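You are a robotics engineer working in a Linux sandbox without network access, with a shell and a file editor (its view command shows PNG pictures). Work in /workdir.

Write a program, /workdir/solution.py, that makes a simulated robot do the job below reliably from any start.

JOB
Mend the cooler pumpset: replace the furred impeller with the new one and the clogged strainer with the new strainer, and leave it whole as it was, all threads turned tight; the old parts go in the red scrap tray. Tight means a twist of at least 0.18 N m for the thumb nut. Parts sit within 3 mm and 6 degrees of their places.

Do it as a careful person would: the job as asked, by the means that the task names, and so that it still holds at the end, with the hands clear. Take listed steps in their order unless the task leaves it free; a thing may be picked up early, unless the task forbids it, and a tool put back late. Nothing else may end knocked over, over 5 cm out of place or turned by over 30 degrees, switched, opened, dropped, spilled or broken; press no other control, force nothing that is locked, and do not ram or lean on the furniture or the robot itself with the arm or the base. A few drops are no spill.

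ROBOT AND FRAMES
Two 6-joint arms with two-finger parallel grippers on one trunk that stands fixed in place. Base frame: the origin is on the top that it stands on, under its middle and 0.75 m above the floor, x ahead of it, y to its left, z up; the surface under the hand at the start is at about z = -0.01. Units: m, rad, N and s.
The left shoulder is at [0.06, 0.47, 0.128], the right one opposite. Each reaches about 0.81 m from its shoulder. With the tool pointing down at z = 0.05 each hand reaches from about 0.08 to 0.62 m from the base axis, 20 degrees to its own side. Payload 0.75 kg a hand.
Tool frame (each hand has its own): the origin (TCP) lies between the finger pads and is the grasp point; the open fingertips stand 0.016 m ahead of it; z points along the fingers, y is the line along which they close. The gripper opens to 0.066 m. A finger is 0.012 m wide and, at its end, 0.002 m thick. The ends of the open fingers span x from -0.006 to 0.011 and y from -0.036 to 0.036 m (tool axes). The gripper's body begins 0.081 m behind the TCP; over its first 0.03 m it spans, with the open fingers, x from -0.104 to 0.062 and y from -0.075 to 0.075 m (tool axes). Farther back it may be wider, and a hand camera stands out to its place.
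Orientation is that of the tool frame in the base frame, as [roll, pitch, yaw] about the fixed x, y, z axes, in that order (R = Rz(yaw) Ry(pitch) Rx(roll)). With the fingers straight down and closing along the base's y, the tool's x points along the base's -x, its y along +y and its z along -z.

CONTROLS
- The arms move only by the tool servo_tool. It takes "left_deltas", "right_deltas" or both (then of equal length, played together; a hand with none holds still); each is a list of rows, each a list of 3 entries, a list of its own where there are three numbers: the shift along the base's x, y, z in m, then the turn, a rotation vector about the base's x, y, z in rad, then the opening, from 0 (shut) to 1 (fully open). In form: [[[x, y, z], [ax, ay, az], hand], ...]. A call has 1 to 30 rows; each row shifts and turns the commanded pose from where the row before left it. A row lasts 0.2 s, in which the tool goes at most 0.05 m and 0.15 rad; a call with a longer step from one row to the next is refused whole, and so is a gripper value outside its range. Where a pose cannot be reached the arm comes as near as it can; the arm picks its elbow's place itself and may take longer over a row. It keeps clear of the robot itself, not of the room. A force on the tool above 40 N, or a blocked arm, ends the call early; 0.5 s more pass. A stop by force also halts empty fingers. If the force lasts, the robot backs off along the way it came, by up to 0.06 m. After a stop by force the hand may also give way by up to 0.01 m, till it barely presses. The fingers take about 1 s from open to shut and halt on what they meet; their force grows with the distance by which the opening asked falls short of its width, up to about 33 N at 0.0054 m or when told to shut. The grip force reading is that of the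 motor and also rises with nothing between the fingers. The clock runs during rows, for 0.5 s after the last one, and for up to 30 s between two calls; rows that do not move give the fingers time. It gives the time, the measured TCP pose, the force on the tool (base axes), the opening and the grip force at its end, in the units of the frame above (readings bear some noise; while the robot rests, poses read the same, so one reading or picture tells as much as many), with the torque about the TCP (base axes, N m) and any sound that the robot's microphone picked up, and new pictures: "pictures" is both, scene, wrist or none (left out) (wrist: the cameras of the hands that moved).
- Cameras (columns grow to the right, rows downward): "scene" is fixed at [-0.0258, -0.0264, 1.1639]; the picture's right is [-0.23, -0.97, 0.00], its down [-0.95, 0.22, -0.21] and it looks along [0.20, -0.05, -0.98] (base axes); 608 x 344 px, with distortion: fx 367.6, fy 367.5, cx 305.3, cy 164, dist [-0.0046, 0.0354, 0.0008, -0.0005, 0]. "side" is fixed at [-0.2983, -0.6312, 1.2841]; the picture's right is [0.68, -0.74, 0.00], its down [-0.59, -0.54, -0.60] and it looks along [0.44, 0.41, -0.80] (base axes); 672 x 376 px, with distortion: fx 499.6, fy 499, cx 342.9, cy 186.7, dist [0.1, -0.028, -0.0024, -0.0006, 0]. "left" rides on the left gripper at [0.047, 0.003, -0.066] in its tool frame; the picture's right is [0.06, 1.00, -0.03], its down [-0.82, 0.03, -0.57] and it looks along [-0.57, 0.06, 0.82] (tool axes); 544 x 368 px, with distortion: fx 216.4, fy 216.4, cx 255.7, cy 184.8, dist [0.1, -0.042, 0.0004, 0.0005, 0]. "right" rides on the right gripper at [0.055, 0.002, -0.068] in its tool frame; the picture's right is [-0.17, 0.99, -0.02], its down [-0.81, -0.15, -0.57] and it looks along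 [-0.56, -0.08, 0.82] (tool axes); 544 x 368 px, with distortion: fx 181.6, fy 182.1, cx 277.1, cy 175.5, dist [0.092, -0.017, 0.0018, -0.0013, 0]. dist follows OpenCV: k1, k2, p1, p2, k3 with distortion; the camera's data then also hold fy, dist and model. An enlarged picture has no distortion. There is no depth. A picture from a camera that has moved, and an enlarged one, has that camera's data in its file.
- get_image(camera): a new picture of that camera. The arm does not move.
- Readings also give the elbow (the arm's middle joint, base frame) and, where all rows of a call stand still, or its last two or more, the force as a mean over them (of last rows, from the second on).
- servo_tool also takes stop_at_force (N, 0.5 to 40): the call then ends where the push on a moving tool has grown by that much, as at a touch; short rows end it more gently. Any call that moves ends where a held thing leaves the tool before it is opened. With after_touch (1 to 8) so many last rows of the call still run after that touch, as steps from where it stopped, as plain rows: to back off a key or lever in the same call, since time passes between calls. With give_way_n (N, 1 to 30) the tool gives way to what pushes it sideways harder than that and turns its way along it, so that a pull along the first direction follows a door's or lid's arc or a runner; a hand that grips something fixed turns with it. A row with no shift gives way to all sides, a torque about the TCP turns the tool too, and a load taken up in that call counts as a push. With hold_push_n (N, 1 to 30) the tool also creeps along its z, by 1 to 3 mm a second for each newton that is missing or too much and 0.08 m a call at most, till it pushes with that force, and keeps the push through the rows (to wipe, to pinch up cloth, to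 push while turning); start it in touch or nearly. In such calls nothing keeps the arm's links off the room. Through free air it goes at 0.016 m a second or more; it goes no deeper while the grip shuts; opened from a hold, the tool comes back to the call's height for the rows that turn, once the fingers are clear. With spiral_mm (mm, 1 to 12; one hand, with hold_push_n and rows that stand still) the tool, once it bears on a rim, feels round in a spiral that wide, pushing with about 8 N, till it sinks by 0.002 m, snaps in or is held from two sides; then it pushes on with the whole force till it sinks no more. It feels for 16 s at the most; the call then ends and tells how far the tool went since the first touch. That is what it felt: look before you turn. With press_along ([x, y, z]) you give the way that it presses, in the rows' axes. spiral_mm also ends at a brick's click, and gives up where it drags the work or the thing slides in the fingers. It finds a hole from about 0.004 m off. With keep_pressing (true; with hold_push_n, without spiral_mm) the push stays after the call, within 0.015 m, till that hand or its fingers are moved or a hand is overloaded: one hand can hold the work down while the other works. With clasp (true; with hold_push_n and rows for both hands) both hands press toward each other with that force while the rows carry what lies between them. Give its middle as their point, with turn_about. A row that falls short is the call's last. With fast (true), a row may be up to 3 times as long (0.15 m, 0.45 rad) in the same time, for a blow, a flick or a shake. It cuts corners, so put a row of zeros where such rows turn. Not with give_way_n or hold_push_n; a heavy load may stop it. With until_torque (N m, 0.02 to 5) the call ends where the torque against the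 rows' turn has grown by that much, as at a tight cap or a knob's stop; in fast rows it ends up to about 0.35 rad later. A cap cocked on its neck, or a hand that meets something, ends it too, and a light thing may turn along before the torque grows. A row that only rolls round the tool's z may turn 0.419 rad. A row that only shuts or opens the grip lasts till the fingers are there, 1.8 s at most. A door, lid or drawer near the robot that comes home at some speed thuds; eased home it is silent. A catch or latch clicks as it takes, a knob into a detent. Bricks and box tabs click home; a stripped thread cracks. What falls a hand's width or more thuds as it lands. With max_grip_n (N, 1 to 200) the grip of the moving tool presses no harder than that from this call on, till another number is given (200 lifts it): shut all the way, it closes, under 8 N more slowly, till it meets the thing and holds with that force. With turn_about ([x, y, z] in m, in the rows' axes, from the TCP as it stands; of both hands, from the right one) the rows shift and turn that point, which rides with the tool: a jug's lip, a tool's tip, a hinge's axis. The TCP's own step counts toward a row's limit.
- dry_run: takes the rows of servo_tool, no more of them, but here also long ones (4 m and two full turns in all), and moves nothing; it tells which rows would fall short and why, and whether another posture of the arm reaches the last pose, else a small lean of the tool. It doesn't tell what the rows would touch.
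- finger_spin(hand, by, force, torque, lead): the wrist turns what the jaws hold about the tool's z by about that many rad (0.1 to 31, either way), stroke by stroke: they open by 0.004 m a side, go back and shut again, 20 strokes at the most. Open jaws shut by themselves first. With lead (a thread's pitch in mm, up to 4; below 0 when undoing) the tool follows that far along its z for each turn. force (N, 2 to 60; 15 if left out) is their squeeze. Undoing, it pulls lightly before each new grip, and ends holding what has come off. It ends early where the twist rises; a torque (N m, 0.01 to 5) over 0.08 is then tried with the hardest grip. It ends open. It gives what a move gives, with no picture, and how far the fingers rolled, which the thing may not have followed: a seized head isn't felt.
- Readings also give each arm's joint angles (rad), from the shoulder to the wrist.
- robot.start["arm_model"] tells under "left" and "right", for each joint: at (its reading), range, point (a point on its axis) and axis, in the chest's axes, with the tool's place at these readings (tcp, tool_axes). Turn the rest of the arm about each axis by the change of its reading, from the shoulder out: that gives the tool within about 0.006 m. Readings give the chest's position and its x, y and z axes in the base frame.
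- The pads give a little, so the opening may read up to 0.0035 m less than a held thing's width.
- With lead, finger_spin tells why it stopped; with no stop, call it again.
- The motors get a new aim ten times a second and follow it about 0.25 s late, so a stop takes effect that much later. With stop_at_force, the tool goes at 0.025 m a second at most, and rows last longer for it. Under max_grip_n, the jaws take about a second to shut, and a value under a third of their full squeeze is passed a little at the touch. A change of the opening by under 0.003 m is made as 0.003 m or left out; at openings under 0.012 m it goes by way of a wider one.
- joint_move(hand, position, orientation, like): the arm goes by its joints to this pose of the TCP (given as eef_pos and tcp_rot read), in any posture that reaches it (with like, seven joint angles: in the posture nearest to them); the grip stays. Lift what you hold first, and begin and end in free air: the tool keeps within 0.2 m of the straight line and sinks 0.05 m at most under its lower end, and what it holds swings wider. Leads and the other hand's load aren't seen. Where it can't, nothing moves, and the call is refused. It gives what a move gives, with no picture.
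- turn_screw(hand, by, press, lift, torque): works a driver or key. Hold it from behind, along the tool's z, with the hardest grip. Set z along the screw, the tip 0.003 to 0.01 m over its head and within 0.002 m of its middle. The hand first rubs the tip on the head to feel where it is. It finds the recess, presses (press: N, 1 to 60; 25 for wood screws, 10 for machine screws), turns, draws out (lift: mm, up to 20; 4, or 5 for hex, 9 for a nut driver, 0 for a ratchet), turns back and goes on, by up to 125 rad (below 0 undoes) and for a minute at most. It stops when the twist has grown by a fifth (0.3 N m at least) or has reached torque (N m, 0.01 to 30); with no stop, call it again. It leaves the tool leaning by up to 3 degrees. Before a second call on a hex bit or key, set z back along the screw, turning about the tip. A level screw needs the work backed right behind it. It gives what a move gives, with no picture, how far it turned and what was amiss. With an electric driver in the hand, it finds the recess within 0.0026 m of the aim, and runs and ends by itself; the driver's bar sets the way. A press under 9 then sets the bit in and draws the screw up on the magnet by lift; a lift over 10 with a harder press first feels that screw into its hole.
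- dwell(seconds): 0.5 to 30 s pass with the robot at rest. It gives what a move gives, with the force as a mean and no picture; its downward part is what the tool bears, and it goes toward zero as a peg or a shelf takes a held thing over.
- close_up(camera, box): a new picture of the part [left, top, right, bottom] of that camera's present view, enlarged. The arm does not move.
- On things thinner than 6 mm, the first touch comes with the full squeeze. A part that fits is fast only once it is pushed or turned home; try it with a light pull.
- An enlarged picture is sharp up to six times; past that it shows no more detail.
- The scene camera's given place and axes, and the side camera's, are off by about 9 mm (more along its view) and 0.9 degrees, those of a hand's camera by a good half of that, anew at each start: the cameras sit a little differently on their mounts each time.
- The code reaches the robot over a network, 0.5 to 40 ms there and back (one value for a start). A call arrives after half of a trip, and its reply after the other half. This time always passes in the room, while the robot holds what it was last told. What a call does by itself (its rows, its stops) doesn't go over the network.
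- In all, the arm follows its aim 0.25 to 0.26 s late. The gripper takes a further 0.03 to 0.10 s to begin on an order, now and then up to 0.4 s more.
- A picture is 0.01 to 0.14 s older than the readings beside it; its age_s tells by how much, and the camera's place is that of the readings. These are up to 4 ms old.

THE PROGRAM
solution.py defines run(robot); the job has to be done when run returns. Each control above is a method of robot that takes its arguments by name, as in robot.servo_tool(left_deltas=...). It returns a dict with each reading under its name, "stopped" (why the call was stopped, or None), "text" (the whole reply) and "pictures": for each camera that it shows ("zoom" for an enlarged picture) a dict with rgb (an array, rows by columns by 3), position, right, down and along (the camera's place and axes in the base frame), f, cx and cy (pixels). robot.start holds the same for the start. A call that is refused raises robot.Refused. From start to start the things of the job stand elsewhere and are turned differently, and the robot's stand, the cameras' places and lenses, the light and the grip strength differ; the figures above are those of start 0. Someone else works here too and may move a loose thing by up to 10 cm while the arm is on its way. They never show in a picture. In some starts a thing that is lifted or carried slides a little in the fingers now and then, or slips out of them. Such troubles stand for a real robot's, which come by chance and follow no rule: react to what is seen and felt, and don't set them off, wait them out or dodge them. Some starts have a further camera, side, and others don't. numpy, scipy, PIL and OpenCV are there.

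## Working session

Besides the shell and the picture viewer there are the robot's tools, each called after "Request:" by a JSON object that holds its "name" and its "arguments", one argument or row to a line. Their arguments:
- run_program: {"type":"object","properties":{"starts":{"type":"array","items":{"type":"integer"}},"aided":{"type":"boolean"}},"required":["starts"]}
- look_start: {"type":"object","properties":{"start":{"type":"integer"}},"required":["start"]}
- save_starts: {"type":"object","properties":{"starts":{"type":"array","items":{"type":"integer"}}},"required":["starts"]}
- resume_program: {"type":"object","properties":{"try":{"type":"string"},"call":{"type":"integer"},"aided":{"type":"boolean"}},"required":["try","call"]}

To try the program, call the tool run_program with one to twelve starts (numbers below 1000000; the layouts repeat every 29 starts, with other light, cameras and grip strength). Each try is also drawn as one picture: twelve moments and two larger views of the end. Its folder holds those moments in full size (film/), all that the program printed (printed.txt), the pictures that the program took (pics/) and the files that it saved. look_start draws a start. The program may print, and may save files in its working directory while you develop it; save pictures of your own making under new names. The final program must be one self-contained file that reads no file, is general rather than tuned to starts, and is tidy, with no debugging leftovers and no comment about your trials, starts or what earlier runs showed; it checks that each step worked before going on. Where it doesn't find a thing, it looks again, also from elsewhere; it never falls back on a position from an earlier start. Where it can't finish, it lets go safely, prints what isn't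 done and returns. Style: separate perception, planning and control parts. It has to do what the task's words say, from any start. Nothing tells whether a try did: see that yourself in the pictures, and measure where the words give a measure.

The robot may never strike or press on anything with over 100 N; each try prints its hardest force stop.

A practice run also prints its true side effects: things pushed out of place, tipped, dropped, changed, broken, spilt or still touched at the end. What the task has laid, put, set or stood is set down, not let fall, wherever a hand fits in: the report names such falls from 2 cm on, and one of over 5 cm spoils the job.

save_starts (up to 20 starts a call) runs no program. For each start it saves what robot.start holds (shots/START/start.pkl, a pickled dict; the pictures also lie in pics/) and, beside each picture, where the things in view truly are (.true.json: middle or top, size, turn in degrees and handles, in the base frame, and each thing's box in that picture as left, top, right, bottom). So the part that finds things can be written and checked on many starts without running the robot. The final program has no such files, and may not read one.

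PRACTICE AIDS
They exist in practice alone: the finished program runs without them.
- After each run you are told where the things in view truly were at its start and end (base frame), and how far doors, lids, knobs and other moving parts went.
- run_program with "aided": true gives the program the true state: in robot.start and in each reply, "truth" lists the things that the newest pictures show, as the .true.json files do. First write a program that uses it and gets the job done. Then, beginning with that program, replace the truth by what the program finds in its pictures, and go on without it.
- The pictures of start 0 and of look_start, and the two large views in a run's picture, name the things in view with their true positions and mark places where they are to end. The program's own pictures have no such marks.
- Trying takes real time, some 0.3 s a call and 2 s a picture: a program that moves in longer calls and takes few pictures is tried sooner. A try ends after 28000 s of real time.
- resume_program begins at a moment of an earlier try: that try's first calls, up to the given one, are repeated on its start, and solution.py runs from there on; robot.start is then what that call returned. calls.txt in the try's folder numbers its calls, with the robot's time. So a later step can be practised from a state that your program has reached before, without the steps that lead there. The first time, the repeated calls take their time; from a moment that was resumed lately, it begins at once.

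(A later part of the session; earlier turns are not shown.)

```bash
cd /workdir && cat src/f_plan.py
```

```text
# ======================================================================================
# Planning: reach, clearance, grasps, places and routes
# ======================================================================================

class Kinematics:
    """An arm's joints: swing, lean, elbow bend, forearm roll, wrist pitch and tool roll."""

    def __init__(self, start, side):
        model, joints = start["arm_model"][side], [0, 1, 3, 4, 5, 6]
        points = np.array(list(model["point"]) + [model["tcp"]]) + start["chest position"]
        self.shoulder = points[1]
        self.upper, self.fore, self.hand = (length(points[b] - points[a]) for a, b in ((1, 3), (3, 5), (5, 7)))
        self.span = 0.988 * (self.upper + self.fore)
        zero = np.array(model["at"])[joints] - self.solve(pose(points[7], np.transpose(model["tool_axes"])))
        self.limits = np.array(model["range"])[joints] - (zero * [0, 1, 1, 0, 1, 0])[:, None]

    def elbow(self, angles):
        return pose(self.shoulder) @ spin(angles[0]) @ pitch(angles[1]) @ up(self.upper) @ pitch(angles[2])

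    def forward(self, angles):
        wrist = spin(angles[3]) @ pitch(angles[4]) @ spin(angles[5])
        return self.elbow(angles) @ up(self.fore) @ wrist @ up(self.hand)

    def wrist(self, tool):
        """From the shoulder to the wrist."""
        return tool[:3, 3] - self.hand * tool[:3, 2] - self.shoulder

    def solve(self, tool):
        x, y, z = self.wrist(tool)
        cosine = (x * x + y * y + z * z - self.upper ** 2 - self.fore ** 2) / (2 * self.upper * self.fore)
        bend = np.arccos(np.clip(cosine, -1, 1))
        lean = np.arctan2(np.hypot(x, y), z) - np.arctan2(np.sin(bend), self.upper / self.fore + np.cos(bend))
        arm = [np.arctan2(y, x), lean, bend]
        turn = self.elbow(arm)[:3, :3].T @ tool[:3, :3]
        return np.r_[arm, np.arctan2(turn[1, 2], turn[0, 2]), tilt_of(turn), np.arctan2(turn[2, 1], -turn[2, 0])]

    def jacobian(self, angles, point=(0, 0, 0)):
        here = self.forward(angles) @ pose(point)
        return np.array([gap(here, self.forward(angles + step) @ pose(point)) for step in 1e-5 * np.eye(6)]).T / 1e-5

    def spare(self, tool):
        """How much farther (m) the arm could reach; below zero if a joint is near its end."""
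        angles = self.solve(tool)
        room = np.minimum(angles - self.limits[:, 0], self.limits[:, 1] - angles)
        if room.min() < 0.11 or room[5] < 0.3 or angles[4] < 0.5:
            return -1.0
        return self.span - length(self.wrist(tool))

    def eased(self, tool):
        """The pose, leaning outward just as far as the arm needs to reach it."""
        outward = tool[:3, 3] - self.shoulder
        step = np.array([0, 0, 0, outward[1], -outward[0], 0]) * 0.005 / length(outward[:2])
        for _ in range(200):
            if length(self.wrist(tool)) < self.span and self.solve(tool)[4] < self.limits[4, 1] - 0.1:
                break
            tool = nudged(tool, step)
        return tool

    def between(self, start, end, shares):
        """Poses along a straight line, turning the way round that the wrist allows."""
        (lean_a, yaw_a), (lean_b, yaw_b) = lean_and_yaw(start), lean_and_yaw(end)
        change = self.solve(end) - self.solve(start)
        turn = change[0] - change[5] + wrap(yaw_b - yaw_a - change[0] + change[5])
        return [self.eased(pose(start[:3, 3] + share * (end[:3, 3] - start[:3, 3]),
                                rot(lean_a + share * (lean_b - lean_a))) @ spin(yaw_a + share * turn) @ DOWN)
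                for share in shares]


def lean_and_yaw(tool):
    axis = np.array([tool[1, 2], -tool[0, 2], 0])
    lean = axis * np.arctan2(length(axis), -tool[2, 2]) / max(length(axis), 1e-9)
    return lean, yaw_of(pose(axes=rot(-lean)) @ tool @ DOWN)


@lru_cache
def hand_points(width):
    """Points (m) on the fingers, opened so wide, and on the gripper's body and camera."""
    rims = [(-2, 9, 3, 16), (-8, 12, 10, 0), (-16, 17, 22, -25), (-25, 20, 37, -50)]
    fingers = [(x, side * (width / MM / 2 + thickness), z)
               for back, front, thickness, z in rims for x in (back, front) for side in (-1, 0, 1)]
    body = [(x, y, z) for x in (-104, -76, -48, -20, 8, 35, 62) for y in range(-75, 76, 25) for z in (-81, -125)]
    camera = [(x, y, z) for x, z in ((45, -52), (80, -72), (95, -100)) for y in (-25, 25)]
    return np.array(fingers) * MM, np.array(body + camera) * MM


class Obstacles:
    """Distances from a hand to whatever stands on the table, from a map of its heights."""

    LEVEL = 0.006

    def __init__(self, heights):
        flat = np.array([np.minimum(depth_in(heights <= z), 0.06) for z in np.arange(0, 0.38, self.LEVEL)])
        self.field = flat.copy()
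        for rise in range(1, 10):
            self.field[rise:] = np.minimum(self.field[rise:], np.hypot(flat[:-rise], (rise - 0.5) * self.LEVEL))

    def distance(self, points):
        levels = np.clip(np.round((points[:, 2] - TABLE) / self.LEVEL).astype(int), 0, len(self.field) - 1)
        return float(self.field[(levels,) + cell_of(points)].min())

    def clearance(self, model, tool, opening=0.066, load=None):
        """The room round an arm and, if their opening is given, its fingers, which need less."""
        wrist, elbow = model.shoulder + model.wrist(tool), model.elbow(model.solve(tool))[:3, 3]
        links = np.vstack([np.linspace(elbow, wrist, 9), np.linspace(wrist, apply(tool, [0, 0, -0.125]), 4)])
        fingers, body = (apply(tool, points) for points in hand_points(opening))
        room = [self.distance(body), body[:, 2].min() - TABLE, 2 * (self.distance(links) - 0.035)]
        if opening:
            room.append(2.5 * self.distance(fingers))
        if load is not None:
            room.append(1.5 * self.distance(apply(tool, load)))
        return min(room)


def grasp_of(part, yaw, slant=0.0):
    """The tool's pose in a part's frame, with the pads on its gripping cylinder."""
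    pad = np.array([0.0 if part.kind is NUT and not slant else 0.0025, 0, 0.008])
    height = part.kind.shoulder * part.unit + 0.012 + 0.004 * min(np.cos(slant), 0)
    return spin(yaw) @ up(height) @ pitch(slant) @ DOWN @ pose(-pad)


@lru_cache
def grasps_of(part):
    """All grasps of a part, the plainest first."""
    slants = np.r_[0, np.outer([6, 12, 24, 36, 45, 63, 81, 90, 99, 117], [-1, 1]).ravel(), 180]
    grasps = [grasp_of(part, yaw * DEG, slant * DEG) for slant in slants for yaw in range(0, 360, 15)
              if abs(slant) < 50 or not part.kind.ears]
    if part.kind is STRAINER:
        wall = pose([0, (STRAINER.radius + STRAINER_BORE) * part.unit / 2, 0])
        grasps += [spin(yaw * DEG) @ wall @ pitch(slant * DEG) @ spin(turn) @ pose([-0.0025, 0, -0.004])
                   for slant in slants[:9] for yaw in (60, 90, 120, 240, 270, 300) for turn in (0, np.pi)]
    return grasps


class Place(NamedTuple):
    frame: np.ndarray
    where: str          # "pump", "table" or "tray"
    cost: float = 0.0


class Carry(NamedTuple):
    cost: float = np.inf
    hand: object = None
    grasp: np.ndarray = None
    target: Place = None
    pushed: bool = False   # by shut fingers, instead of lifted


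def pose_cost(hand, part, place, grasp, obstacles, pushed=False):
    """How awkward it is to hold a part at a place; infinite if it can't be done."""
    tool = place.frame @ grasp
    slant = tilt_of(tool @ DOWN) / DEG
    if slant > 52 or abs(tool[2, 1]) > 0.14:
        return np.inf
    spare = min(hand.model.spare(hand.expect(tool)), hand.model.spare(hand.expect(up(0.025) @ tool)))
    if spare < 0:
        return np.inf
    opening = 0.002 if pushed else part.girth(grasp) + 0.018
    room = obstacles.clearance(hand.model, tool, opening if place.where == "table" else 0)
    if room < 0.004:
        return np.inf
    faults = [(slant / 10) ** 2 if place.where == "pump" else slant / 21,
              max(0.04 - room, 0) / 0.009, max(0.02 - spare, 0) / 0.012]
    mishaps = sum(length(gap(tool, other) / tolerance(30, 30, 20, 40)) < 1 for other in hand.mishaps)
    return place.cost + np.square(faults).sum() + 5 * mishaps ** 2


def plan_delivery(hand, part, grasp, targets, obstacles, cost=0.0, best=Carry()):
    """The best target for a part that is held in this way, unless a better plan is known."""
    for target in targets:
        total = cost + 0.1 * abs(yaw_of(target.frame @ grasp @ DOWN))
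        if target.where == "pump":
            askew = (target.frame @ grasp)[:3, 1] @ targets[0].frame[:3, 0]
            total += askew ** 2 * (4 if part.kind.ears else 1)
        if total + target.cost < best.cost:
            total += pose_cost(hand, part, target, grasp, obstacles)
            best = Carry(total, hand, grasp, target) if total < best.cost else best
    return best


def plan_carry(hands, part, source, targets, obstacles):
    """The best hand, grasp and target for taking a part from one place to another."""
    best = Carry()
    for grasp, hand in product(grasps_of(part), hands):
        cost = pose_cost(hand, part, source, grasp, obstacles)
        cost += 4 * grasp[0, 1] ** 2 * (source.where == "pump" and part.kind is STRAINER)   # keeps both ears in view
        if cost < best.cost:
            best = plan_delivery(hand, part, grasp, targets, obstacles, cost, best)
    return best


def plan_push(hands, part, pump, obstacles):
    """A short push toward the open table, for a part that can't be grasped where it lies."""
    ground, outline = part.resting(part.frame)[0], part.outline(part.frame)
    source, options = Place(part.frame, "table"), [Carry()]
    for heading in range(0, 360, 30):
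        way = (ground @ spin(heading * DEG))[:3, 0]
        if not all(obstacles.distance(outline + step * way + [0, 0, 0.004]) for step in (0.01, 0.02, 0.03, 0.04)):
            continue
        tip = ground[:3, 3] + way * (((outline - ground[:3, 3]) @ way).min() - 0.008) + [0, 0, 0.008]
        distance = length((ground[:3, 3] + 0.04 * way - pump[:3, 3])[:2])
        target = Place(pose(0.045 * way) @ part.frame, "table", abs(distance - 0.2) / 0.002)
        for hand, yaw, slant in product(hands, range(0, 360, 20), range(-45, 46, 15)):
            tool = pose(tip) @ spin(yaw * DEG) @ pitch(slant * DEG) @ DOWN @ pose([-0.0035, 0, -0.016])
            grasp = inverse(part.frame) @ tool
            cost = sum(pose_cost(hand, part, place, grasp, obstacles, pushed=True) for place in (source, target))
            options.append(Carry(cost, hand, grasp, target, pushed=True))
    return min(options, key=lambda option: option.cost)


def turned(places, count=8):
    """The places, each in several turns."""
    return [place._replace(frame=place.frame @ spin(2 * np.pi * k / count)) for place in places for k in range(count)]


def plan_relay(hands, part, source, targets, stops, obstacles, toll):
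    """The next carry toward the targets: straight there or, at a toll, to a stop where a better grasp is had."""
    def onward(stop, tilt_on_arrival=0, tilt=0):
        resting = Place(stop.frame @ part.posture(tilt), "table", stop.cost + toll)
        cost = plan_carry(hands, part, resting, targets, obstacles).cost
        return Place(stop.frame @ part.posture(tilt_on_arrival), "table", cost)

    if all(pose_cost(hand, part, source, grasp, obstacles) == np.inf for hand in hands for grasp in grasps_of(part)):
        return Carry()
    carry, tilt = plan_carry(hands, part, source, targets, obstacles), part.resting(source.frame)[1]
    if carry.cost > toll:
        targets = targets + turned([onward(stop) for stop in stops])
        carry = plan_carry(hands, part, source, targets, obstacles)
    if tilt and carry.cost > 2 * toll:
        topples = [topple for topple in part.kind.topples if topple[0] <= tilt]
        targets = targets + turned([onward(stop, *topple) for stop in turned(stops) for topple in topples], 12)
        carry = plan_carry(hands, part, source, targets, obstacles)
    return carry


def parking_places(free, part, near, hands, count=6):
    """Places on the bare table, close to a point and away from the trunk, that all these hands reach."""
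    room = depth_in(free & (GRID[..., 0] > -0.04)) - max(part.extent, 0.03)
    cost = np.where(room > 0.012, (np.maximum(0.05 - room, 0) / 0.015) ** 2, np.inf) + distance_from(near) / 0.1
    cost += (np.maximum(0.18 - distance_from([0, 0]), 0) / 0.015) ** 2
    for hand in hands:
        radius = distance_from(hand.model.shoulder - hand.shift)
        cost += (np.maximum(np.abs(radius - 0.39) - 0.11, 0) / 0.03) ** 2
    places = []
    while len(places) < count and np.isfinite(cost.min()):
        cell = np.unravel_index(cost.argmin(), cost.shape)
        places.append(Place(pose([*GRID[cell], TABLE]), "table", cost[cell]))
        cost[distance_from(GRID[cell]) < 0.05] = np.inf
    return places


def tray_room(tray, part, frame, others):
    """The least gap from a part to the tray's walls and to other discs, all in the tray's frame."""
    gaps = []
    for middle, radius in part.discs(frame):
        gaps.append((tray.size / 2 - 0.008 - np.abs(middle[:2])).min() - radius)
        gaps += [length((middle - other)[:2]) - radius - size for other, size in others]
    return min(gaps)


def tray_places(tray, part, others):
    """Places in the tray; a part with ears lies aslant and leaves a corner free."""
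    frames = []
    for x, y in ((1, 1), (1, -1), (-1, 1), (-1, -1)):
        if part.kind.ears:
            middle = pose([*(tray.size * [-0.08 * x, -0.07 * y]), 0.004])
            frames += [middle @ spin((x * y * 52 + turn) * DEG) for turn in (0, 180)]
        else:
            middles = [pose([*((tray.size / 2 - 0.008 - part.extent - margin * MM) * [x, y]), 0.004])
                       for margin in range(6, 30, 2)]
            middle = max(middles, key=lambda frame: tray_room(tray, part, frame, others))
            frames += [middle @ spin(turn * DEG) for turn in range(0, 360, 45)]
    return [Place(tray.frame @ frame, "tray", max(0.015 - tray_room(tray, part, frame, others), 0) / 0.002)
            for frame in frames]


def viewpoint(model, place):
    """A pose at a place, or as near as the arm gets upright, with the camera looking outward."""
    outward = (place - model.shoulder) * [1, 1, 0]
    short = max(length(outward) - 0.51, 0.02)
    return pose(place - short * outward / length(outward)) @ spin(np.arctan2(outward[1], outward[0])) @ DOWN


def lookouts(hand, obstacles):
    """Poses from which a hand's camera overlooks the table."""
    shoulder = hand.model.shoulder
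    for radius, swing in ((0.40, 40), (0.32, 75), (0.46, 62), (0.46, 20), (0.28, 10)):
        place = apply(pose(shoulder) @ spin(-np.sign(shoulder[1]) * swing * DEG), [radius, 0, 0.27 - shoulder[2]])
        for roll in (-2.3, -0.8, 0.8, 2.3):
            tool = pose(place) @ DOWN
            tool = tool @ spin(roll - hand.model.solve(tool)[5])
            if obstacles.clearance(hand.model, tool) > 0.04:
                yield tool


def plan_route(model, start, end, obstacles, load):
    """Poses to pass between two others: up, across as low as is safe, if need be by a detour, and down."""
    options, (low, high) = [], sorted([start[2, 3], end[2, 3]])
    for height in np.r_[np.arange(high, max(high, 0.30) + 0.01, 0.02), np.arange(high - 0.03, low, -0.03)]:
        first, last = (up(height - frame[2, 3]) @ frame for frame in (start, end))
        stations = [pose(first[:3, 3], last[:3, :3]), pose(last[:3, 3], first[:3, :3])]
        stations += [pose(aside) @ middle for middle in model.between(first, last, [0.3, 0.7])
                     for aside in ([0, np.copysign(0.08, model.shoulder[1]), 0], [0.06, 0, 0])]
        routes = [[first, last]] + [[first, station, last] for station in stations
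                                    if not high <= height <= 0.24 and abs(model.solve(station)[5]) < 2.8]
        for route in routes:
            room = np.array([obstacles.clearance(model, tool, load=load) for a, b in zip(route, route[1:])
                             for tool in model.between(a, b, np.linspace(0.02, 0.98, 16))])
            if room.min() > 0.035:
                return route + [end]
            options.append((np.sum(np.maximum(0.04 - room, 0) ** 4) * (1 + 3 * height), room.min(), route + [end]))
    _, room, route = min(options, key=lambda option: option[0])
    if room <= 0:
        raise Trouble("there is no clear way for the arm")
    return route
```

```bash
cd /workdir && cat src/g_arm.py
```

```text
# ======================================================================================
# Control: one arm with its hand and camera
# ======================================================================================

class Arm:
    """Moves a soft arm, whose joints stand still until their command has taken up a slack."""

    JITTER = np.array([0.0006, 0.002, 0.0012, 0.001, 0.0012, 0.002])
    IDLE_TORQUE = np.array([0, 0.6, 0.4, 0, 0, 0])
    GIVE = np.array([0.005, 0.0076, 0.004, 0.022, 0.011, 0.07])   # rad per N m

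    def __init__(self, robot, side):
        self.robot, self.side = robot, side
        self.model = Kinematics(robot.start, side)
        self.opening = 1.0
        self.held = self.lost = None
        self._read(robot.start)
        self.command = self.model.solve(up(0.005) @ pose(self.tool[:3, 3], self.tool[:3, :3].round()))
        self.wound = np.zeros(6)   # how much of its slack each joint has taken up
        self.doubt = 0.0           # in the commanded turn, which a stop resets

    def _read(self, reply):
        turn = Rotation.from_euler("xyz", reply[self.side + "_tcp_rot"]).as_matrix()
        self.tool = pose(reply[self.side + "_eef_pos"], turn)
        self.angles = self.model.solve(self.tool)
        reach = length(self.model.wrist(self.tool)[:2])
        self.slack = np.array([0.0025, 0.005 + 0.033 * reach, 0.0065, 0.002, 0.003, 0.0045])
        self.width = reply[self.side + "_gripper_width"]
        self.force = np.array(reply[self.side + "_force"])
        wrench = np.r_[self.force, reply[self.side + "_moment"]]
        self.effort = self.IDLE_TORQUE - wrench @ self.model.jacobian(self.angles, (0, 0, -self.model.hand))

    def _sag(self, angles):
        """What the command has to add to the angles to bear the arm's weight."""
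        reach = length(self.model.wrist(self.model.forward(angles))[:2])
        return np.array([0, 0.004 - 0.058 * reach, -0.006, 0, 0, 0])

    def _reckon(self, shift_share, turn_share):
        """Draw the reckoned command toward the one that the readings point to."""
        reckoned = self.model.forward(self.command)
        way = gap(reckoned, self.model.forward(self.angles + self.wound + self._sag(self.angles)))
        self.command = self.model.solve(nudged(reckoned, way * np.repeat([shift_share, turn_share], 3)))

    def _rows(self, commands, turn_pace):
        rows = []
        for before, after in zip(commands, commands[1:]):
            way = gap(self.model.forward(before), self.model.forward(after))
            turn = max(length(way[3:]), abs(after[5] - before[5]))
            count = 1 + int(max(length(way[:3]) / 0.046, turn / turn_pace))
            poses = [self.model.forward(angles) for angles in np.linspace(before, after, count + 1)]
            rows += [gap(a, b) for a, b in zip(poses, poses[1:])]
        return rows

    def send(self, aims, rest=1, free=True, turn_pace=0.14, **options):
        """Lead the joints through these aims (angles plus slack); says whether the arm was stopped."""
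        drift = self.command - self.angles - self.wound - self._sag(self.angles)
        commands = [self.command] + [aim + self._sag(aim) + drift * np.exp(-4 * length((aim - self.angles)[:3]) ** 2)
                                     for aim in aims]
        last_aim = aims[-1] if aims else self.angles + self.wound
        rows = [[row[:3].tolist(), row[3:].tolist(), self.opening]
                for row in self._rows(commands, turn_pace) + [np.zeros(6)] * rest]
        stopped = False
        while rows and not stopped:
            reply = self.robot.servo_tool(**{self.side + "_deltas": rows[:30]}, **options)
            stopped, rows = bool(reply["stopped"]) or "out of reach" in reply["text"], rows[30:]
            self._read(reply)
        self.command, self.wound, felt = commands[-1], last_aim - self.angles, self.effort * self.GIVE
        if stopped:
            self.wound, self.doubt = felt, 1.0
            self._reckon(1.0, 1.0)
        elif free and (np.abs(felt / self.slack)[1:3] > 2.4).any():
            stopped = True
        elif free:
            self.wound, self.doubt = np.clip(felt, -self.slack, self.slack), self.doubt / (1 + self.doubt)
            self._reckon(max(self.doubt, 0.08), self.doubt)
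        if self.held and self.width < 0.004:
            self.lost, self.held = self.held, None
            raise Trouble(f"the {self.lost.name} slipped from the fingers")
        return stopped

    def roll(self, angle, pace=0.4, **options):
        """Turn the wrist alone to this angle."""
        aim = np.r_[self.angles[:5] + self.wound[:5] * bool(self.held), angle]
        first = np.r_[aim[:5], self.angles[5] + self.wound[5]]
        return self.send([aim] if self.held else [first, aim], free=not self.held, turn_pace=pace, **options)

    def glide(self, *targets, pace=0.03):
        """Go straight from pose to pose, at so many metres a row."""
        angles, wound, start, aims = self.angles, self.wound, self.tool, []
        for target in targets:
            way, roll = gap(start, target), abs(self.model.solve(target)[5] - angles[5])
            count = 1 + int(max(length(way[:3]) / pace, length(way[3:]) / 0.11, roll / 0.125))
            for start in self.model.between(start, target, np.arange(1, count + 1) / count):
                following = self.model.solve(start)
                angles, wound = following, np.clip(wound + 4 * (following - angles), -self.slack, self.slack)
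                aims.append(angles + wound)
        if self.send(aims) and length(self.error(targets[-1])[:3]) > 0.006:
            raise Trouble(f"the {self.side} arm was stopped on its way")

    def error(self, target, point=(0, 0, 0)):
        return gap(self.tool @ pose(point), target @ pose(point))

    def inch(self, target, limits, point):
        """One small step toward a pose, by those joints that gain more than their jitter costs."""
        error = self.error(target, point) / limits
        slopes = self.model.jacobian(self.angles, point) / limits[:, None]
        best, best_cost = None, np.inf
        for choice in range(1, 64):
            used = (choice >> np.arange(6)) & 1 == 1
            step = np.zeros(6)
            normal = slopes[:, used].T @ slopes[:, used] + np.eye(used.sum()) / 0.1 ** 2
            step[used] = np.linalg.solve(normal, slopes[:, used].T @ error)
            wound = np.where(used, np.sign(step) * self.slack, self.wound)
            jitter = used * (self.JITTER + 0.08 * np.abs(wound - self.wound))
            cost = ((slopes @ step - error) ** 2).sum() + ((slopes * jitter) ** 2).sum()
            if cost < best_cost:
                best, best_cost = step * min(1, 0.04 / max(np.abs(step).max(), 1e-9)) + wound, cost
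        if self.send([self.angles + best]):
            raise Trouble(f"the {self.side} hand met something")

    def settle(self, target, limits, point=(0, 0, 0), tries=6):
        """Bring the read pose within limits of the target, at a point that rides on the tool."""
        target = self.model.eased(target)
        way = gap(self.tool, target)
        if length(way[:3]) > 0.008 or length(way[3:]) > 0.04:
            self.glide(target, pace=0.015)
        for _ in range(tries):
            if np.abs(self.error(target, point) / limits).max() < 1:
                break
            self.inch(target, limits, point)

    def feed(self, goal, lag, point=(0, 0, 0), step=0.002, steer=False, push=30.0):
        """Step up or down to a pose till the tool is there, trails by lag or pushes too hard.

        Returns the way that is left."""
        error = self.error(goal, point)
        sign = np.sign(error[2])
        left = ahead = abs(error[2])
        trim, most, free_force = np.zeros(6), tolerance(4, 0, 1.5, 1.5), None
        while left > step / 3 and left - ahead < lag:
            ahead -= step
            target = nudged(up(-sign * ahead) @ goal @ pose(point), trim) @ pose(np.negative(point))
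            angles = self.model.solve(self.model.eased(target))
            rates = np.linalg.lstsq(self.model.jacobian(angles), sign * np.eye(6)[2], rcond=1e-3)[0]
            stopped = self.send([angles + np.clip(0.02 * rates, -self.slack, self.slack)], free=False)
            error = self.error(goal, point)
            left = sign * error[2]
            trim = np.clip(trim + 0.5 * steer * error, -most, most)
            free_force = self.force[2] if free_force is None or left - ahead < 0.0008 else free_force
            if stopped or (left - ahead > 0.0018 and sign * (free_force - self.force[2]) > push):
                break
        return left

    def heave(self, way, most=35.0):
        """Go up or down against a tight fit, easing off any sideways force. Returns the way that is left."""
        start, sign, done, push = self.tool, np.sign(way), 0.0, 0.0
        for _ in range(24):
            share = np.clip((most + 3 - push) / 24, 0.25, 1)
            slopes = self.model.jacobian(self.angles, (0, 0, -self.model.hand))[:3]
            wound = np.clip(self.wound, -self.slack, self.slack)
            wound[1:3] = (self.wound + self.GIVE * (np.r_[0.7 * self.force[:2], 2 * share * sign] @ slopes))[1:3]
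            target = self.model.eased(up(sign * (done + 0.002 * share)) @ start)
            stopped = self.send([self.model.solve(target) + wound], rest=2, free=False)
            done, push = sign * (self.tool[2, 3] - start[2, 3]), -sign * self.force[2]
            if stopped or done > abs(way) - 0.0007 or push > most:
                break
        return abs(way) - done

    def wiggle(self, lift, angle):
        """Rise a little, then turn the wrist by an angle to either side, or as far as it goes lightly, and back."""
        here, higher = (self.model.solve(self.model.eased(up(height) @ self.tool)) for height in (0, 0.01))
        self.send([self.angles + self.wound + (higher - here) * lift / 0.01], free=False)
        start = self.angles[5]
        for sign in (1, -1):
            for share in (0.15, 0.3, 0.5, 0.75, 1):
                if self.roll(start + sign * share * angle, rest=2) or abs(self.effort[5]) > 0.3:
                    break
        self.roll(start, pace=0.1)

    def relax(self):
        """Take the strain off the joints where they stand."""
        self.send([self.angles], free=False)

    def grip(self, width, force=200):
        self.opening = float(np.clip(width / 0.066, 0, 1))
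        self.held = self.held if width == 0 else None
        self.send([], rest=3, free=False, max_grip_n=force)


class Hand(Arm):
    """An arm with its camera. What it sees lies a little shifted and tilted against the table's map."""

    def __init__(self, robot, side):
        super().__init__(robot, side)
        self.picture = robot.start["pictures"][side]
        self.mount = inverse(self.tool) @ camera_pose(self.picture)
        self.rest = pose([0.29, 0.52 * np.sign(self.model.shoulder[1]), 0.28]) @ DOWN
        self.shift, self.droop = np.zeros(3), np.eye(3)
        self.pump = None   # the pump's frame as this hand sees it
        self.hold = None   # the held part's frame in the tool's
        self.mishaps = []  # poses at which taking or putting down has failed

    def _swing(self, place):
        return rot([0, 0, np.arctan2(*(place - self.model.shoulder)[1::-1])])

    def register(self, seen, mapped):
        """Learn shift and tilt from one frame that is known both ways."""
        swing = self._swing(seen[:3, 3])
        self.shift, self.droop = seen[:3, 3] - mapped[:3, 3], swing.T @ seen[:3, :3] @ mapped[:3, :3].T @ swing

    def _tilt(self, place):
        return self._swing(place) @ self.droop @ self._swing(place).T

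    def expect(self, frame):
        """A frame of the map as this hand will see it from close by."""
        return pose(frame[:3, 3] + self.shift, self._tilt(frame[:3, 3]) @ frame[:3, :3])

    def mapped(self, frame):
        """A frame that this hand sees now, in the map."""
        place = self.tool[:3, 3]
        return pose(place - self.shift, self._tilt(place).T) @ pose(-place) @ frame

    def _masked(self, view):
        for side in (-1, 1):
            outline = view.project(apply(self.tool, finger_points(side, self.width, FINGER_OUTLINE) * MM))
            cv2.fillPoly(view.free, [outline.round().astype(np.int32)], 0)
            cv2.polylines(view.free, [outline.round().astype(np.int32)], True, 0, 9)
        return view

    def _close_up(self, points, margin):
        camera = self.tool @ self.mount
        reply = self.robot.close_up(camera=self.side, box=zoom_box(self.picture, camera, points, margin))
        return View(reply["pictures"]["zoom"], camera)

    def view(self, points, margin):
        return self._masked(self._close_up(points, margin))

    def map_view(self, points, margin=0.0):
        """A view in the map's frame."""
        to_map = self.mapped(np.eye(4))
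        view = self.view(apply(inverse(to_map), points), margin)
        view.camera = to_map @ view.camera
        if self.held:
            view.obstacles = [(self.held.shape, to_map @ self.tool @ self.hold)]
        return view

    def overview(self):
        return [self.map_view([self.mapped(self.tool)[:3, 3]], 1.0)]

    def calibrate(self):
        """Find where the camera sits from the outline of the fingers; says whether that worked."""
        shape = finger_shape(self.width)
        view = self._close_up(apply(self.tool, shape.samples[:, :3] * MM), 0.004)
        guesses = [pose(view.camera[:3, 2] * depth * MM) @ self.tool for depth in range(-12, 13, 3)]
        fit = search(view, shape, guesses, 0.016, (0.005,) * 6, keep=14)
        if fit.support > 0.65:
            self.mount = inverse(fit.frame) @ view.camera
        return fit.support > 0.65
```

```bash
cd /workdir && sed -n 1,330p src/h_job.py
```

```text
# ======================================================================================
# Control: what a hand does with a part
# ======================================================================================

END_OF_ROLL = 2.7
SNUG, FIRM, TIGHT = 0.17, 0.28, 0.36   # twists as the wrist reads them, friction included
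SEATED = 1.8


class Worker:
    """One hand at work on the bench."""

    def __init__(self, hand, bench):
        self.hand, self.bench = hand, bench
        self.vantages = cycle([(0.06, 0.0), (0.10, 1.2), (0.10, -1.2)])   # heights and rolls for a first look

    # ---- moving about

    def travel(self, target, without=None):
        hand = self.hand
        load = apply(hand.hold, hand.held.bounds) if hand.held else None
        obstacles = Obstacles(self.bench.heights(without or hand.held))
        hand.glide(*plan_route(hand.model, hand.tool, target, obstacles, load))

    def hover(self, height, target):
        self.hand.settle(up(height) @ target, tolerance(1.6, 4, 1.8, 2.5), tries=3)

    def stand_back(self):
        if length(self.hand.error(self.hand.rest)[:3]) > 0.03:
            self.travel(self.hand.rest)

    def withdraw(self):
        """Get clear after a mishap; what is loose in the fingers stays in them."""
        hand = self.hand
        hand.relax()
        if hand.held is None or hand.held.mounted:
            hand.grip(hand.width + 0.008 * (hand.opening == 0))
        if hand.tool[2, 3] < hand.rest[2, 3] - 0.05:
            hand.glide(up(0.04) @ hand.tool, pace=0.008)

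    def prepare(self):
        hand = self.hand
        hand.glide(up(max(0.0, 0.3 - hand.tool[2, 3])) @ hand.tool, hand.rest)
        hand.grip(0.04)
        for turn in (0.0, 0.8, -0.8, 1.6, -1.6, 2.4):
            hand.roll(turn)
            if hand.calibrate():
                return
        raise Trouble(f"the {hand.side} camera does not show its fingers")

    # ---- looking

    def watch_pump(self, part=None, frame=None, reach=0.0):
        """Find the pump anew, and return the view, which also shows a part that is at this frame."""
        hand, stack = self.hand, self.bench.stack(part, self.hand.held)
        load = [(hand.held.shape, hand.tool @ hand.hold)] if hand.held not in (None, part) else []
        points = apply(hand.pump, corners(32, 60, 0, 25) * self.bench.scale * MM)
        view = hand.view(np.vstack([points, apply(frame, part.bounds)]) if part else points, reach / 2)
        view.obstacles = load + [(part.shape, frame)] if part else load
        fit = refine(view, stack, hand.pump, 5, spread=(0.005,) * 3 + (0.02,) * 3)
        if reach or fit.support < 0.5:
            fit = max(fit, find_near(view, stack, hand.pump, max(reach, 0.012)), key=Fit.score)
        if fit.score() < 0.45 and reach < 0.05:
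            return self.watch_pump(part, frame, 0.05)
        if fit.score() < 0.35:
            raise Trouble("the pump is not where it should be")
        hand.pump = fit.frame
        view.obstacles = load + [(stack, hand.pump), (casing_shade(self.bench.scale), hand.pump)]
        return view

    def meet_pump(self):
        """Find the pump with this hand's camera."""
        hand, bench = self.hand, self.bench
        hand.pump, (height, roll) = bench.pump, next(self.vantages)
        hand.grip(0.066)
        self.travel(viewpoint(hand.model, apply(hand.pump, [0, 0, 0.06 * bench.scale + height])) @ spin(roll))
        self.watch_pump(reach=0.07)
        hand.glide(viewpoint(hand.model, apply(hand.pump, [0, 0, 0.06 * bench.scale + 0.04])))
        self.watch_pump(reach=0.015)

    def gauge_scale(self):
        """The pump's true scale, from two views with the camera on opposite sides."""
        hand, eyes, rays = self.hand, [], []
        for roll in (-1.4, 1.4):
            hand.roll(roll)
            eyes.append(self.watch_pump(reach=0.012).camera[:3, 3])
            rays.append(hand.pump[:3, 3] - eyes[-1])
        base, spread = eyes[1] - eyes[0], rays[0] - rays[1]
        return self.bench.scale * np.clip(base @ spread / (spread @ spread), 0.96, 1.04)

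    def watch_mounted(self, part, rises=(0.0,), reach=0.0):
        """Measure how high a part sits on the pump."""
        hand = self.hand
        view = self.watch_pump(part, hand.pump @ up(rises[-1] * part.unit) @ part.perch(), reach)
        spread = (0.001, 0.001, 0.005, 0.04, 0.04, 0.1)
        fit = max((refine(view, part.shape, hand.pump @ up(rise * part.unit) @ part.perch(), 6, spread=spread)
                   for rise in rises), key=Fit.score)
        if fit.support < 0.4:
            hand.lost = part
            raise Trouble(f"the {part.name} is not seen on the pump")
        part.rise = offset(hand.pump @ part.seat(), fit.frame)[2] / part.unit
        return fit.frame

    def seek_on_pump(self, part):
        """See whether a part that has slipped from the fingers has come to rest on the pump."""
        hand, entry = self.hand, part.kind.entry
        part.mounted, part.askew = False, np.eye(4)
        if length(gap(hand.tool, hand.pump)[:2]) > 0.1:
            return
        hand.grip(0.066)
        turns, best = leans(range(-36, 37, 12), range(-20, 31, 10) if part.kind.symmetry else [0]), Fit(None)
        for roll in (0.0, 1.4, -1.4):
            self.travel(viewpoint(hand.model, apply(hand.pump @ part.seat(entry), [0, 0, 0.09])) @ spin(roll))
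            view = self.watch_pump(part, hand.pump @ part.seat(entry / 2), 0.03)
            guesses = [hand.pump @ part.seat(rise) @ turn for rise in np.arange(0, entry + 6, 6) for turn in turns]
            fit = search(view, part.shape, guesses, 0.02, LEANING, 14)
            fit.frame = inverse(hand.pump @ part.seat()) @ fit.frame
            best = max(best, fit, key=Fit.score) if fit.frame[2, 3] > -0.0025 else best
            if best.score() > 0.64:
                break
        if best.score() > 0.55:
            part.mounted, part.rise = True, best.frame[2, 3] / part.unit
            part.askew = up(-best.frame[2, 3]) @ best.frame

    def watch_held(self, view=None):
        """Measure how the part lies in the fingers."""
        hand, part = self.hand, self.hand.held
        frame = hand.tool @ hand.hold
        view = view or hand.view(apply(frame, part.bounds), 0.012)
        spread = (0.003, 0.003, 0.003, 0.04, 0.04, 0.04)
        fit = refine(view, part.shape, frame, 6, spread=spread)
        if fit.support < 0.55 or length(gap(frame, fit.frame)[:3]) > 0.002:
            guesses = [hand.tool @ up(depth * MM) @ pitch(tilt * DEG) @ hand.hold
                       for depth in (-4, 0, 4, 8) for tilt in range(-18, 19, 6)]
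            fit = max(fit, search(view, part.shape, guesses, 0.008, spread), key=Fit.score)
        if fit.support < 0.35:
            raise Trouble(f"the {part.name} is not seen in the fingers")
        hand.hold = inverse(hand.tool) @ fit.frame

    def watch_over_pump(self, reach=0.0):
        """Measure how high the held part is above its seat, and return the view."""
        hand, part = self.hand, self.hand.held
        view = self.watch_pump(part, hand.tool @ hand.hold, reach)
        self.watch_held(view)
        part.rise = offset(hand.pump @ part.seat(), hand.tool @ hand.hold)[2] / part.unit
        return view

    def cover_stays(self):
        """Whether the cover's white ears, not the casing's black lugs, show under the lifted strainer."""
        hand, strainer, view = self.hand, self.hand.held, self.watch_over_pump()
        frame, patch = hand.tool @ hand.hold, np.array(list(product(range(-7, 8), range(-12, 13), [0])))
        view.obstacles = []
        basket = view.whiteness(apply(frame, (patch + [0, 0, STRAINER.height]) * strainer.unit))
        view.obstacles = [(strainer.shape, frame @ up(-depth * MM)) for depth in (0, 4)]
        ears = np.vstack([patch + [0, y, 2] for y in (-45, 45)])
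        return view.whiteness(apply(hand.pump, ears * strainer.unit)) > 0.8 * basket

    def watch_loose(self, part, frame, reach):
        """Measure where a part rests on the table."""
        view, to_map = self.hand.view(apply(frame, part.bounds), max(reach, 0.018)), self.hand.mapped(np.eye(4))
        view.obstacles = [(self.bench.stack(), inverse(to_map) @ self.bench.pump)]
        ground, tilt = part.resting(to_map @ frame)
        ground = inverse(to_map) @ ground
        prior = frame if tilt else pose(frame[:3, 3], ground[:3, :3])
        fit = refine(view, part.shape, frame, 6, prior, LYING if tilt % 180 else UPRIGHT)
        if fit.support < 0.6:
            grounds = [up(height * MM) @ ground for height in (-9, 0, 9)]
            fit = max(fit, find_resting(view, part, grounds, reach), key=Fit.score)
        if 0.2 < fit.support < 0.6:
            guesses = [frame @ turn for turn in leans((-8, 0, 8), (-6, 0, 6))]
            fit = max(fit, search(view, part.shape, guesses, reach, LEANING), key=Fit.score)
        if fit.score() < 0.4:
            raise Trouble(f"the {part.name} is not where it was")
        part.frame = to_map @ fit.frame
        return fit.frame

    # ---- taking

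    def open_for(self, part, grasp=DOWN):
        self.hand.grip(part.girth(grasp) + (0.009 if part.kind is NUT and part.mounted else 0.014))

    def close_on(self, part, frame, force=200):
        hand = self.hand
        hand.relax()
        hand.grip(0, force)
        if abs(hand.width + 0.001 - part.girth(inverse(frame) @ hand.tool)) > 0.004:
            raise Trouble(f"the fingers missed the {part.name}")
        hand.held, hand.hold = part, inverse(hand.tool) @ frame

    def approach(self, part, grasp):
        """Bring the open fingers to just above a loose part, and return where it is."""
        hand = self.hand
        frame = hand.expect(part.frame)
        self.open_for(part, grasp)
        self.travel(up(0.065) @ frame @ grasp, part)
        seen = self.watch_loose(part, frame, 0.03)
        if length(gap(frame, seen)[:3]) > 0.03 or length(gap(frame, seen)[3:]) > 0.3:
            raise Trouble(f"the {part.name} has been moved")
        self.hover(0.026, seen @ grasp)
        seen = self.watch_loose(part, seen, 0.008)
        self.hover(0.026, seen @ grasp)
        return seen

    def push(self, part, grasp, place):
        hand, way = self.hand, place.frame[:3, 3] - part.frame[:3, 3]
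        seen = self.approach(part, grasp)
        hand.grip(0)
        hand.settle(seen @ grasp, tolerance(2, 1.5, 2, 3))
        end = pose(way @ hand.mapped(np.eye(4))[:3, :3]) @ seen @ grasp
        hand.glide(end, up(0.03) @ end, pace=0.004)

    def pick_up(self, part, grasp):
        hand, seen = self.hand, self.approach(part, grasp)
        hand.settle(seen @ grasp, tolerance(1, 1.2, 1, 2))
        self.close_on(part, seen)
        hand.glide(up(0.02) @ hand.tool, pace=0.01)
        part.frame = None
        self.watch_held()

    def go_over(self, part, grasp):
        """Bring the open fingers to just above a part on the pump."""
        hand = self.hand
        self.open_for(part)
        self.travel(up(0.045) @ hand.pump @ part.perch() @ grasp, part)
        self.watch_mounted(part, (3.0, 0.0), 0.015)
        self.hover(0.025, hand.pump @ part.perch() @ grasp)
        frame = self.watch_mounted(part)
        self.hover(0.024, frame @ grasp)
        return frame

    def take_off(self, part, grasp):
        hand = self.hand
        frame = self.go_over(part, grasp)
        hand.settle(frame @ grasp, tolerance(0.9, 1.2, 1, 2))
        self.close_on(part, frame)
        if part.kind is STRAINER and not part.is_askew():
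            self.part_from_cover(part)
        else:
            self.draw_off(part)

    def pull_up(self, way):
        hand = self.hand
        way = hand.feed(up(way) @ hand.tool, 0.005, step=0.003, push=8.0)
        for _ in range(4):
            way = hand.heave(way) if way > 0.002 else way
            if way < 0.002:
                return
            hand.relax()
        raise Trouble(f"the {hand.held.name} does not come off")

    def part_from_cover(self, strainer):
        """Lift the strainer. If the cover clings to it, twist it at the height where the studs hold only the cover."""
        hand = self.hand
        seat = strainer.seat() @ spin(np.pi * ((hand.tool @ hand.hold)[:3, 1] @ hand.pump[:3, 1] < 0))
        self.pull_up(max(11 - strainer.rise, 0.1) * strainer.unit)
        for _ in range(40):
            if self.cover_stays() or strainer.rise > COVER.entry:
                self.draw_off(strainer)
                if self.cover_stays():
                    return
                self.thread_on(strainer, seat, COVER.entry)
                hand.relax()
            hand.wiggle(0.0012, 0.25)
        raise Trouble(f"the {strainer.name} does not part from the cover")

    def draw_off(self, part):
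        hand = self.hand
        self.pull_up(max(part.kind.entry - part.rise, 0) * part.unit + 0.004)
        part.mounted, part.askew = False, np.eye(4)
        hand.glide(up(0.012) @ hand.tool, pace=0.01)
        self.watch_held()

    # ---- putting down

    def let_go(self, lift=0.032):
        hand = self.hand
        hand.relax()
        self.open_for(hand.held, inverse(hand.hold))
        hand.glide(up(lift) @ hand.tool, pace=0.008)

    def set_down(self, place):
        hand, part, tray = self.hand, self.hand.held, self.bench.tray
        frame = place.frame
        if place.where == "tray":
            local = inverse(tray.frame) @ frame
            for height in (0.11, 0.07, 0.07, 0.07):
                self.travel(up(height) @ hand.expect(tray.frame @ local) @ inverse(hand.hold))
                if tray.follow(TopView(hand.overview(), TRAY_RIM)) < 0.012 and height < 0.1:
                    break
            frame = tray.frame @ local
        self.travel(up(0.04) @ hand.expect(frame) @ inverse(hand.hold))
        self.watch_held()
        goal = hand.expect(frame) @ inverse(hand.hold)
        hand.glide(up(0.03) @ goal, up(0.016) @ goal, pace=0.01)
        if hand.feed(up(-0.016) @ goal, 0.005, push=4.0) < 0.001:
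            raise Trouble(f"nothing bears the {part.name}")
        frame = hand.tool @ hand.hold
        part.frame = hand.mapped(frame)
        self.let_go()
        self.watch_loose(part, frame, 0.012)

    def fit_on(self, place):
        part = self.hand.held
        self.thread_on(part, inverse(self.bench.pump) @ place.frame, part.kind.entry)
        self.press_home(part)

    def thread_on(self, part, seat, entry):
        """Start the held part on its shaft or studs."""
        hand = self.hand

        def above(height, aside=(0, 0)):
            return hand.pump @ pose([*aside, entry * part.unit + height]) @ seat @ inverse(hand.hold)

        def watch_depth():
            self.watch_over_pump()
            return (entry - part.rise) * part.unit

        self.travel(above(0.028))
        self.watch_over_pump(0.015)
        limits = tolerance(0.6, 2.0, 1.2, 0.6 if part.kind.ears else 2.5)
        for attempt in range(14):
            aside = 0.0003 * np.sqrt(max(attempt - 2, 0)) * np.array([np.cos(2.4 * attempt), np.sin(2.4 * attempt)])
            hand.glide(above(0.009), pace=0.008)
            self.watch_over_pump()
            hand.settle(above(0.004, aside), limits, hand.hold[:3, 3])
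            self.watch_over_pump()
            hand.feed(above(-0.005, aside), 0.0035, hand.hold[:3, 3], steer=True, push=8.0)
            depth = watch_depth()
            if part.kind is IMPELLER and 0.001 < depth < 0.004:
                hand.heave(-0.006, most=26.0)
```

```bash
cd /workdir && sed -n 331,640p src/h_job.py
```

```text
                depth = watch_depth()
            part.mounted = depth > (0.004 if part.kind is IMPELLER else 0.003)
            if part.mounted:
                return
            hand.relax()
            self.pull_up(0.006 + max(depth, 0))
            self.watch_over_pump()
        raise Trouble(f"the {part.name} does not go on")

    def press_home(self, part):
        """Push a part down its shaft or studs as far as it goes, and let go of it."""
        hand = self.hand
        hand.feed(up(-0.024) @ hand.tool, 0.005, push=6.0)
        self.watch_over_pump()
        for count, push in enumerate(part.kind.pushes):
            if part.rise > SEATED - 0.4 or (part.kind is IMPELLER and not count):
                hand.heave(-part.rise * part.unit - 0.012, most=push)
                hand.relax()
                self.watch_over_pump()
        rise = part.rise
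        self.let_go()
        self.watch_mounted(part, (-rise, 0.0))
        if 0 < part.rise - rise < 2.5:
            part.rise = rise

    # ---- threads

    def nut_grasp(self, nut, roll):
        """The grasp of a nut on the pump with the wrist at this angle."""
        grasp = grasp_of(nut, 0.0)
        return grasp @ spin(roll - self.hand.model.solve(self.hand.pump @ nut.perch() @ grasp)[5])

    def grip_nut(self, nut, roll):
        """Take a nut with the wrist at this angle; for a new grip the fingers turn back above the strainer's top."""
        hand, grasp = self.hand, self.nut_grasp(nut, roll)
        if hand.held:
            self.let_go(0.015 + hand.error(hand.pump @ nut.perch() @ grasp)[2])
            hand.grip(hand.width + 0.014)
            hand.roll(roll)
            self.watch_mounted(nut, (-2.0, 0.0))
            self.hover(0.013, hand.pump @ nut.perch() @ grasp)
            self.open_for(nut)
        else:
            self.go_over(nut, grasp)
        frame = hand.pump @ nut.perch()
        hand.settle(frame @ grasp, tolerance(0.8, 2, 1, 9), tries=4)
        self.close_on(nut, frame, 14 if nut.rise > THREAD_START else 200)

    def unscrew(self, nut):
        hand = self.hand
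        for _ in range(16):
            self.grip_nut(nut, END_OF_ROLL)
            start = hand.tool[2, 3]
            hand.roll(-END_OF_ROLL)
            nut.rise += 0.8 * THREAD_PITCH
            if nut.rise > THREAD_START:
                hand.feed(up(0.009) @ hand.tool, 0.005, step=0.003, push=8.0)
                if hand.tool[2, 3] > start + 0.004:
                    rise = nut.rise
                    self.watch_over_pump()
                    if nut.rise > THREAD_LENGTH + 2.5:
                        hand.grip(0)
                        return self.draw_off(nut)
                    nut.rise = rise
        raise Trouble(f"the {nut.name} does not come off its thread")

    def screw_down(self, nut):
        """Turn a nut down; says whether it came tight on its seat."""
        hand, tight = self.hand, False
        for _ in range(14):
            self.grip_nut(nut, -END_OF_ROLL)
            if nut.rise > THREAD_START:
                hand.feed(up(-0.008) @ hand.tool, 0.0015, step=0.001)
            tight = self.wind(2 * END_OF_ROLL if nut.rise > 3.0 else 0.3)
            nut.rise -= 0.5 * THREAD_PITCH
            if tight:
                break
        self.let_go()
        self.watch_mounted(nut, (-2.0, 0.0))
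        return tight and nut.rise < SEATED + 0.7

    def wind(self, stride):
        """Turn the held nut by one stroke, feeling its twist after each stride; says whether it is tight."""
        hand, firm = self.hand, 0
        while hand.command[5] < END_OF_ROLL - 0.1:
            aim = hand.angles[5] + hand.wound[5] + (0.06 if hand.effort[5] > SNUG else stride)
            if hand.roll(min(aim, END_OF_ROLL), rest=2):
                return False
            firm += hand.effort[5] > FIRM
            if firm > (1 if hand.effort[5] > TIGHT else 6):
                return True
        return False


# ======================================================================================
# The job
# ======================================================================================

class Job:
    def __init__(self, robot):
        self.setbacks = (Trouble, robot.Refused)
        self.bench = Bench(robot)
        self.hands = [Hand(robot, "left"), Hand(robot, "right")]
        self.workers = {hand: Worker(hand, self.bench) for hand in self.hands}

    def steps(self):
        return [("look over the bench", self.look_over),
                ("take off the right nut", self.remove_nut, "right nut"),
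                ("take off the left nut", self.remove_nut, "left nut"),
                ("scrap the clogged strainer", self.scrap, "clogged strainer"),
                ("take off the cover", self.move, "cover", "table"),
                ("scrap the furred impeller", self.scrap, "clogged strainer", "furred impeller"),
                ("fit the new impeller", self.move, "new impeller", "pump"),
                ("put the cover back", self.move, "cover", "pump"),
                ("fit the new strainer", self.move, "new strainer", "pump"),
                ("put the right nut on", self.move, "right nut", "pump"),
                ("turn the right nut tight", self.fasten_nut, "right nut"),
                ("put the left nut on", self.move, "left nut", "pump"),
                ("turn the left nut tight", self.fasten_nut, "left nut"),
                ("see that the old parts lie in the tray", self.scrap, "clogged strainer", "furred impeller")]

    def survey(self):
        for worker in self.workers.values():
            worker.stand_back()
        self.bench.survey()

    def nearest_hand(self, frame):
        return min(self.hands, key=lambda hand: length(hand.model.wrist(hand.expect(frame) @ DOWN)))

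    def find(self, name, spot):
        """Look for a thing from above and, failing that, with the hands' cameras."""
        if spot(self.bench.scene):
            return
        for hand in reversed(self.hands):
            found = False
            for tool in lookouts(hand, Obstacles(self.bench.heights())):
                self.workers[hand].travel(tool)
                found = spot(hand)
                if found:
                    break
            self.survey()
            if found or spot(self.bench.scene):
                return
        raise Trouble(f"the {name} is nowhere to be seen")

    def look_over(self):
        bench = self.bench
        for worker in self.workers.values():
            worker.prepare()
        bench.survey()
        self.find("pump", bench.spot_pump)
        first = self.nearest_hand(bench.pump)
        for hand in sorted(self.hands, key=lambda hand: hand is not first):
            worker = self.workers[hand]
            worker.meet_pump()
            if hand is first:
                bench.scale = worker.gauge_scale()
                bench.parts = pumpset(bench.scale)
                worker.watch_pump(reach=0.012)
            worker.stand_back()
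        shift = pose((np.mean([hand.pump[:3, 3] for hand in self.hands], axis=0) - bench.pump[:3, 3]) * [1, 1, 0])
        bench.scene.correction, bench.pump = shift @ bench.scene.correction, shift @ bench.pump
        bench.pump[2, 3] = TABLE + RIM_HEIGHT * MM * bench.scale
        for hand in self.hands:
            hand.register(hand.pump, bench.pump)
        bench.survey()
        self.find("scrap tray", bench.spot_tray)
        for part in bench.parts.values():
            if not part.mounted:
                self.find(part.name, lambda eye: bench.spot_part(eye, part))

    def places(self, part, where, hands):
        bench = self.bench
        if where == "pump":
            count = 1 if part.kind is COVER else part.kind.symmetry or 12
            return turned([Place(bench.pump @ part.seat(), "pump")], count)
        if where == "tray":
            others = [disc for other in bench.parts.values() if other is not part and bench.in_tray(other)
                      for disc in other.discs(inverse(bench.tray.frame) @ other.frame)]
            places = tray_places(bench.tray, part, others)
            return [place._replace(frame=place.frame @ part.posture(tilt), cost=place.cost + tilt / 30)
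                    for tilt in part.kind.tilts for place in places]
        return turned(self.parking(part, hands))

    def parking(self, part, hands):
        bench = self.bench
        free = bench.seen & (bench.heights() == 0) & (distance_from(bench.pump[:3, 3]) > 0.11)
        return parking_places(free, part, (bench.pump @ part.seat())[:3, 3], hands)

    def park(self, hand):
        """Put what a hand holds on the table, upright if its grasp allows."""
        part = hand.held
        targets = [Place(frame @ part.posture(tilt), where, cost + tilt)
                   for frame, where, cost in self.places(part, "table", [hand]) for tilt in part.kind.tilts]
        carry = plan_delivery(hand, part, inverse(hand.hold), targets, Obstacles(self.bench.heights(part)))
        if not carry.hand:
            raise Trouble(f"no place for the {part.name} is within reach")
        self.workers[hand].set_down(carry.target)

    def remove_nut(self, name):
        nut = self.bench.parts[name]
        if nut.is_askew():
            self.move(name, "table")
        elif nut.mounted:
            self.survey()
            hand = self.nearest_hand(self.bench.pump @ nut.seat())
            self.workers[hand].unscrew(nut)
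            self.park(hand)

    def fasten_nut(self, name):
        nut = self.bench.parts[name]
        self.move(name, "pump")
        hand = self.nearest_hand(self.bench.pump @ nut.seat())
        for other in self.hands:
            if other is not hand:
                self.workers[other].stand_back()
        if not self.workers[hand].screw_down(nut):
            self.remove_nut(name)
            raise Trouble(f"the {name} did not run down its thread")

    def place_of(self, part):
        return Place(self.bench.pump @ part.perch(), "pump") if part.mounted else Place(part.frame, "table")

    def plan(self, part, where, toll):
        bench, (left, right), source = self.bench, self.hands, self.place_of(part)
        targets = self.places(part, where, [self.nearest_hand(source.frame)])
        stops = [stop for hands in ([left, right], [left], [right]) for stop in self.parking(part, hands)]
        obstacles = Obstacles(bench.heights(part))
        carry = plan_relay(self.hands, part, source, targets, stops, obstacles, toll)
        if not carry.hand and not part.mounted:
            carry = plan_push(self.hands, part, bench.pump, obstacles)
        if not carry.hand:
            raise Trouble(f"the {part.name} is out of reach")
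        return carry

    def carry_out(self, part, carry):
        """Each pose counts among the hand's mishaps until it has worked."""
        worker, mishaps = self.workers[carry.hand], carry.hand.mishaps
        mishaps.append(self.place_of(part).frame @ carry.grasp)
        if carry.pushed:
            worker.push(part, carry.grasp, carry.target)
        else:
            (worker.take_off if part.mounted else worker.pick_up)(part, carry.grasp)
            mishaps[-1] = carry.target.frame @ carry.grasp
            (worker.fit_on if carry.target.where == "pump" else worker.set_down)(carry.target)
        mishaps.pop()

    def is_at(self, part, where):
        if where == "pump":
            return part.mounted and not part.is_askew() and (part.kind is NUT or part.rise < SEATED)
        return not part.mounted and (where == "table" or self.bench.in_tray(part))

    def move(self, name, where):
        part = self.bench.parts[name]
        for toll in (10, 15, 30, 100, 100, 100):
            if where != "tray" and self.is_at(part, where):
                return
            self.survey()
            if not part.mounted:
                self.find(name, lambda eye: self.bench.spot_part(eye, part))
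            if self.is_at(part, where):
                return
            self.carry_out(part, self.plan(part, where, toll))
        raise Trouble(f"the {name} can't be brought to the {where}")

    def scrap(self, *names):
        for name in names:
            self.move(name, "tray")

    def recover(self):
        """Empty the hands and stand back."""
        for hand, worker in self.workers.items():
            worker.withdraw()
            if hand.lost:
                worker.seek_on_pump(hand.lost)
                hand.lost = None
            if hand.held:
                self.park(hand)
            worker.stand_back()

    def attempt(self, text, action, *arguments):
        """Do a step, trying again after a mishap; says whether it got done."""
        for hand in self.hands:
            hand.mishaps.clear()
        for _ in range(6):
            try:
                action(*arguments)
                return True
            except self.setbacks as trouble:
                print(f"Trying to {text}: {trouble}.")
            for _ in range(3):
                try:
                    self.recover()
                    break
                except self.setbacks as trouble:
                    print(f"Trying to get clear: {trouble}.")
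        return False


def run(robot):
    job = Job(robot)
    steps = job.steps()
    while steps and job.attempt(*steps[0]):
        steps.pop(0)
    print("Not done: " + "; ".join(step[0] for step in steps) + "." if steps else "The pumpset is mended.")
```

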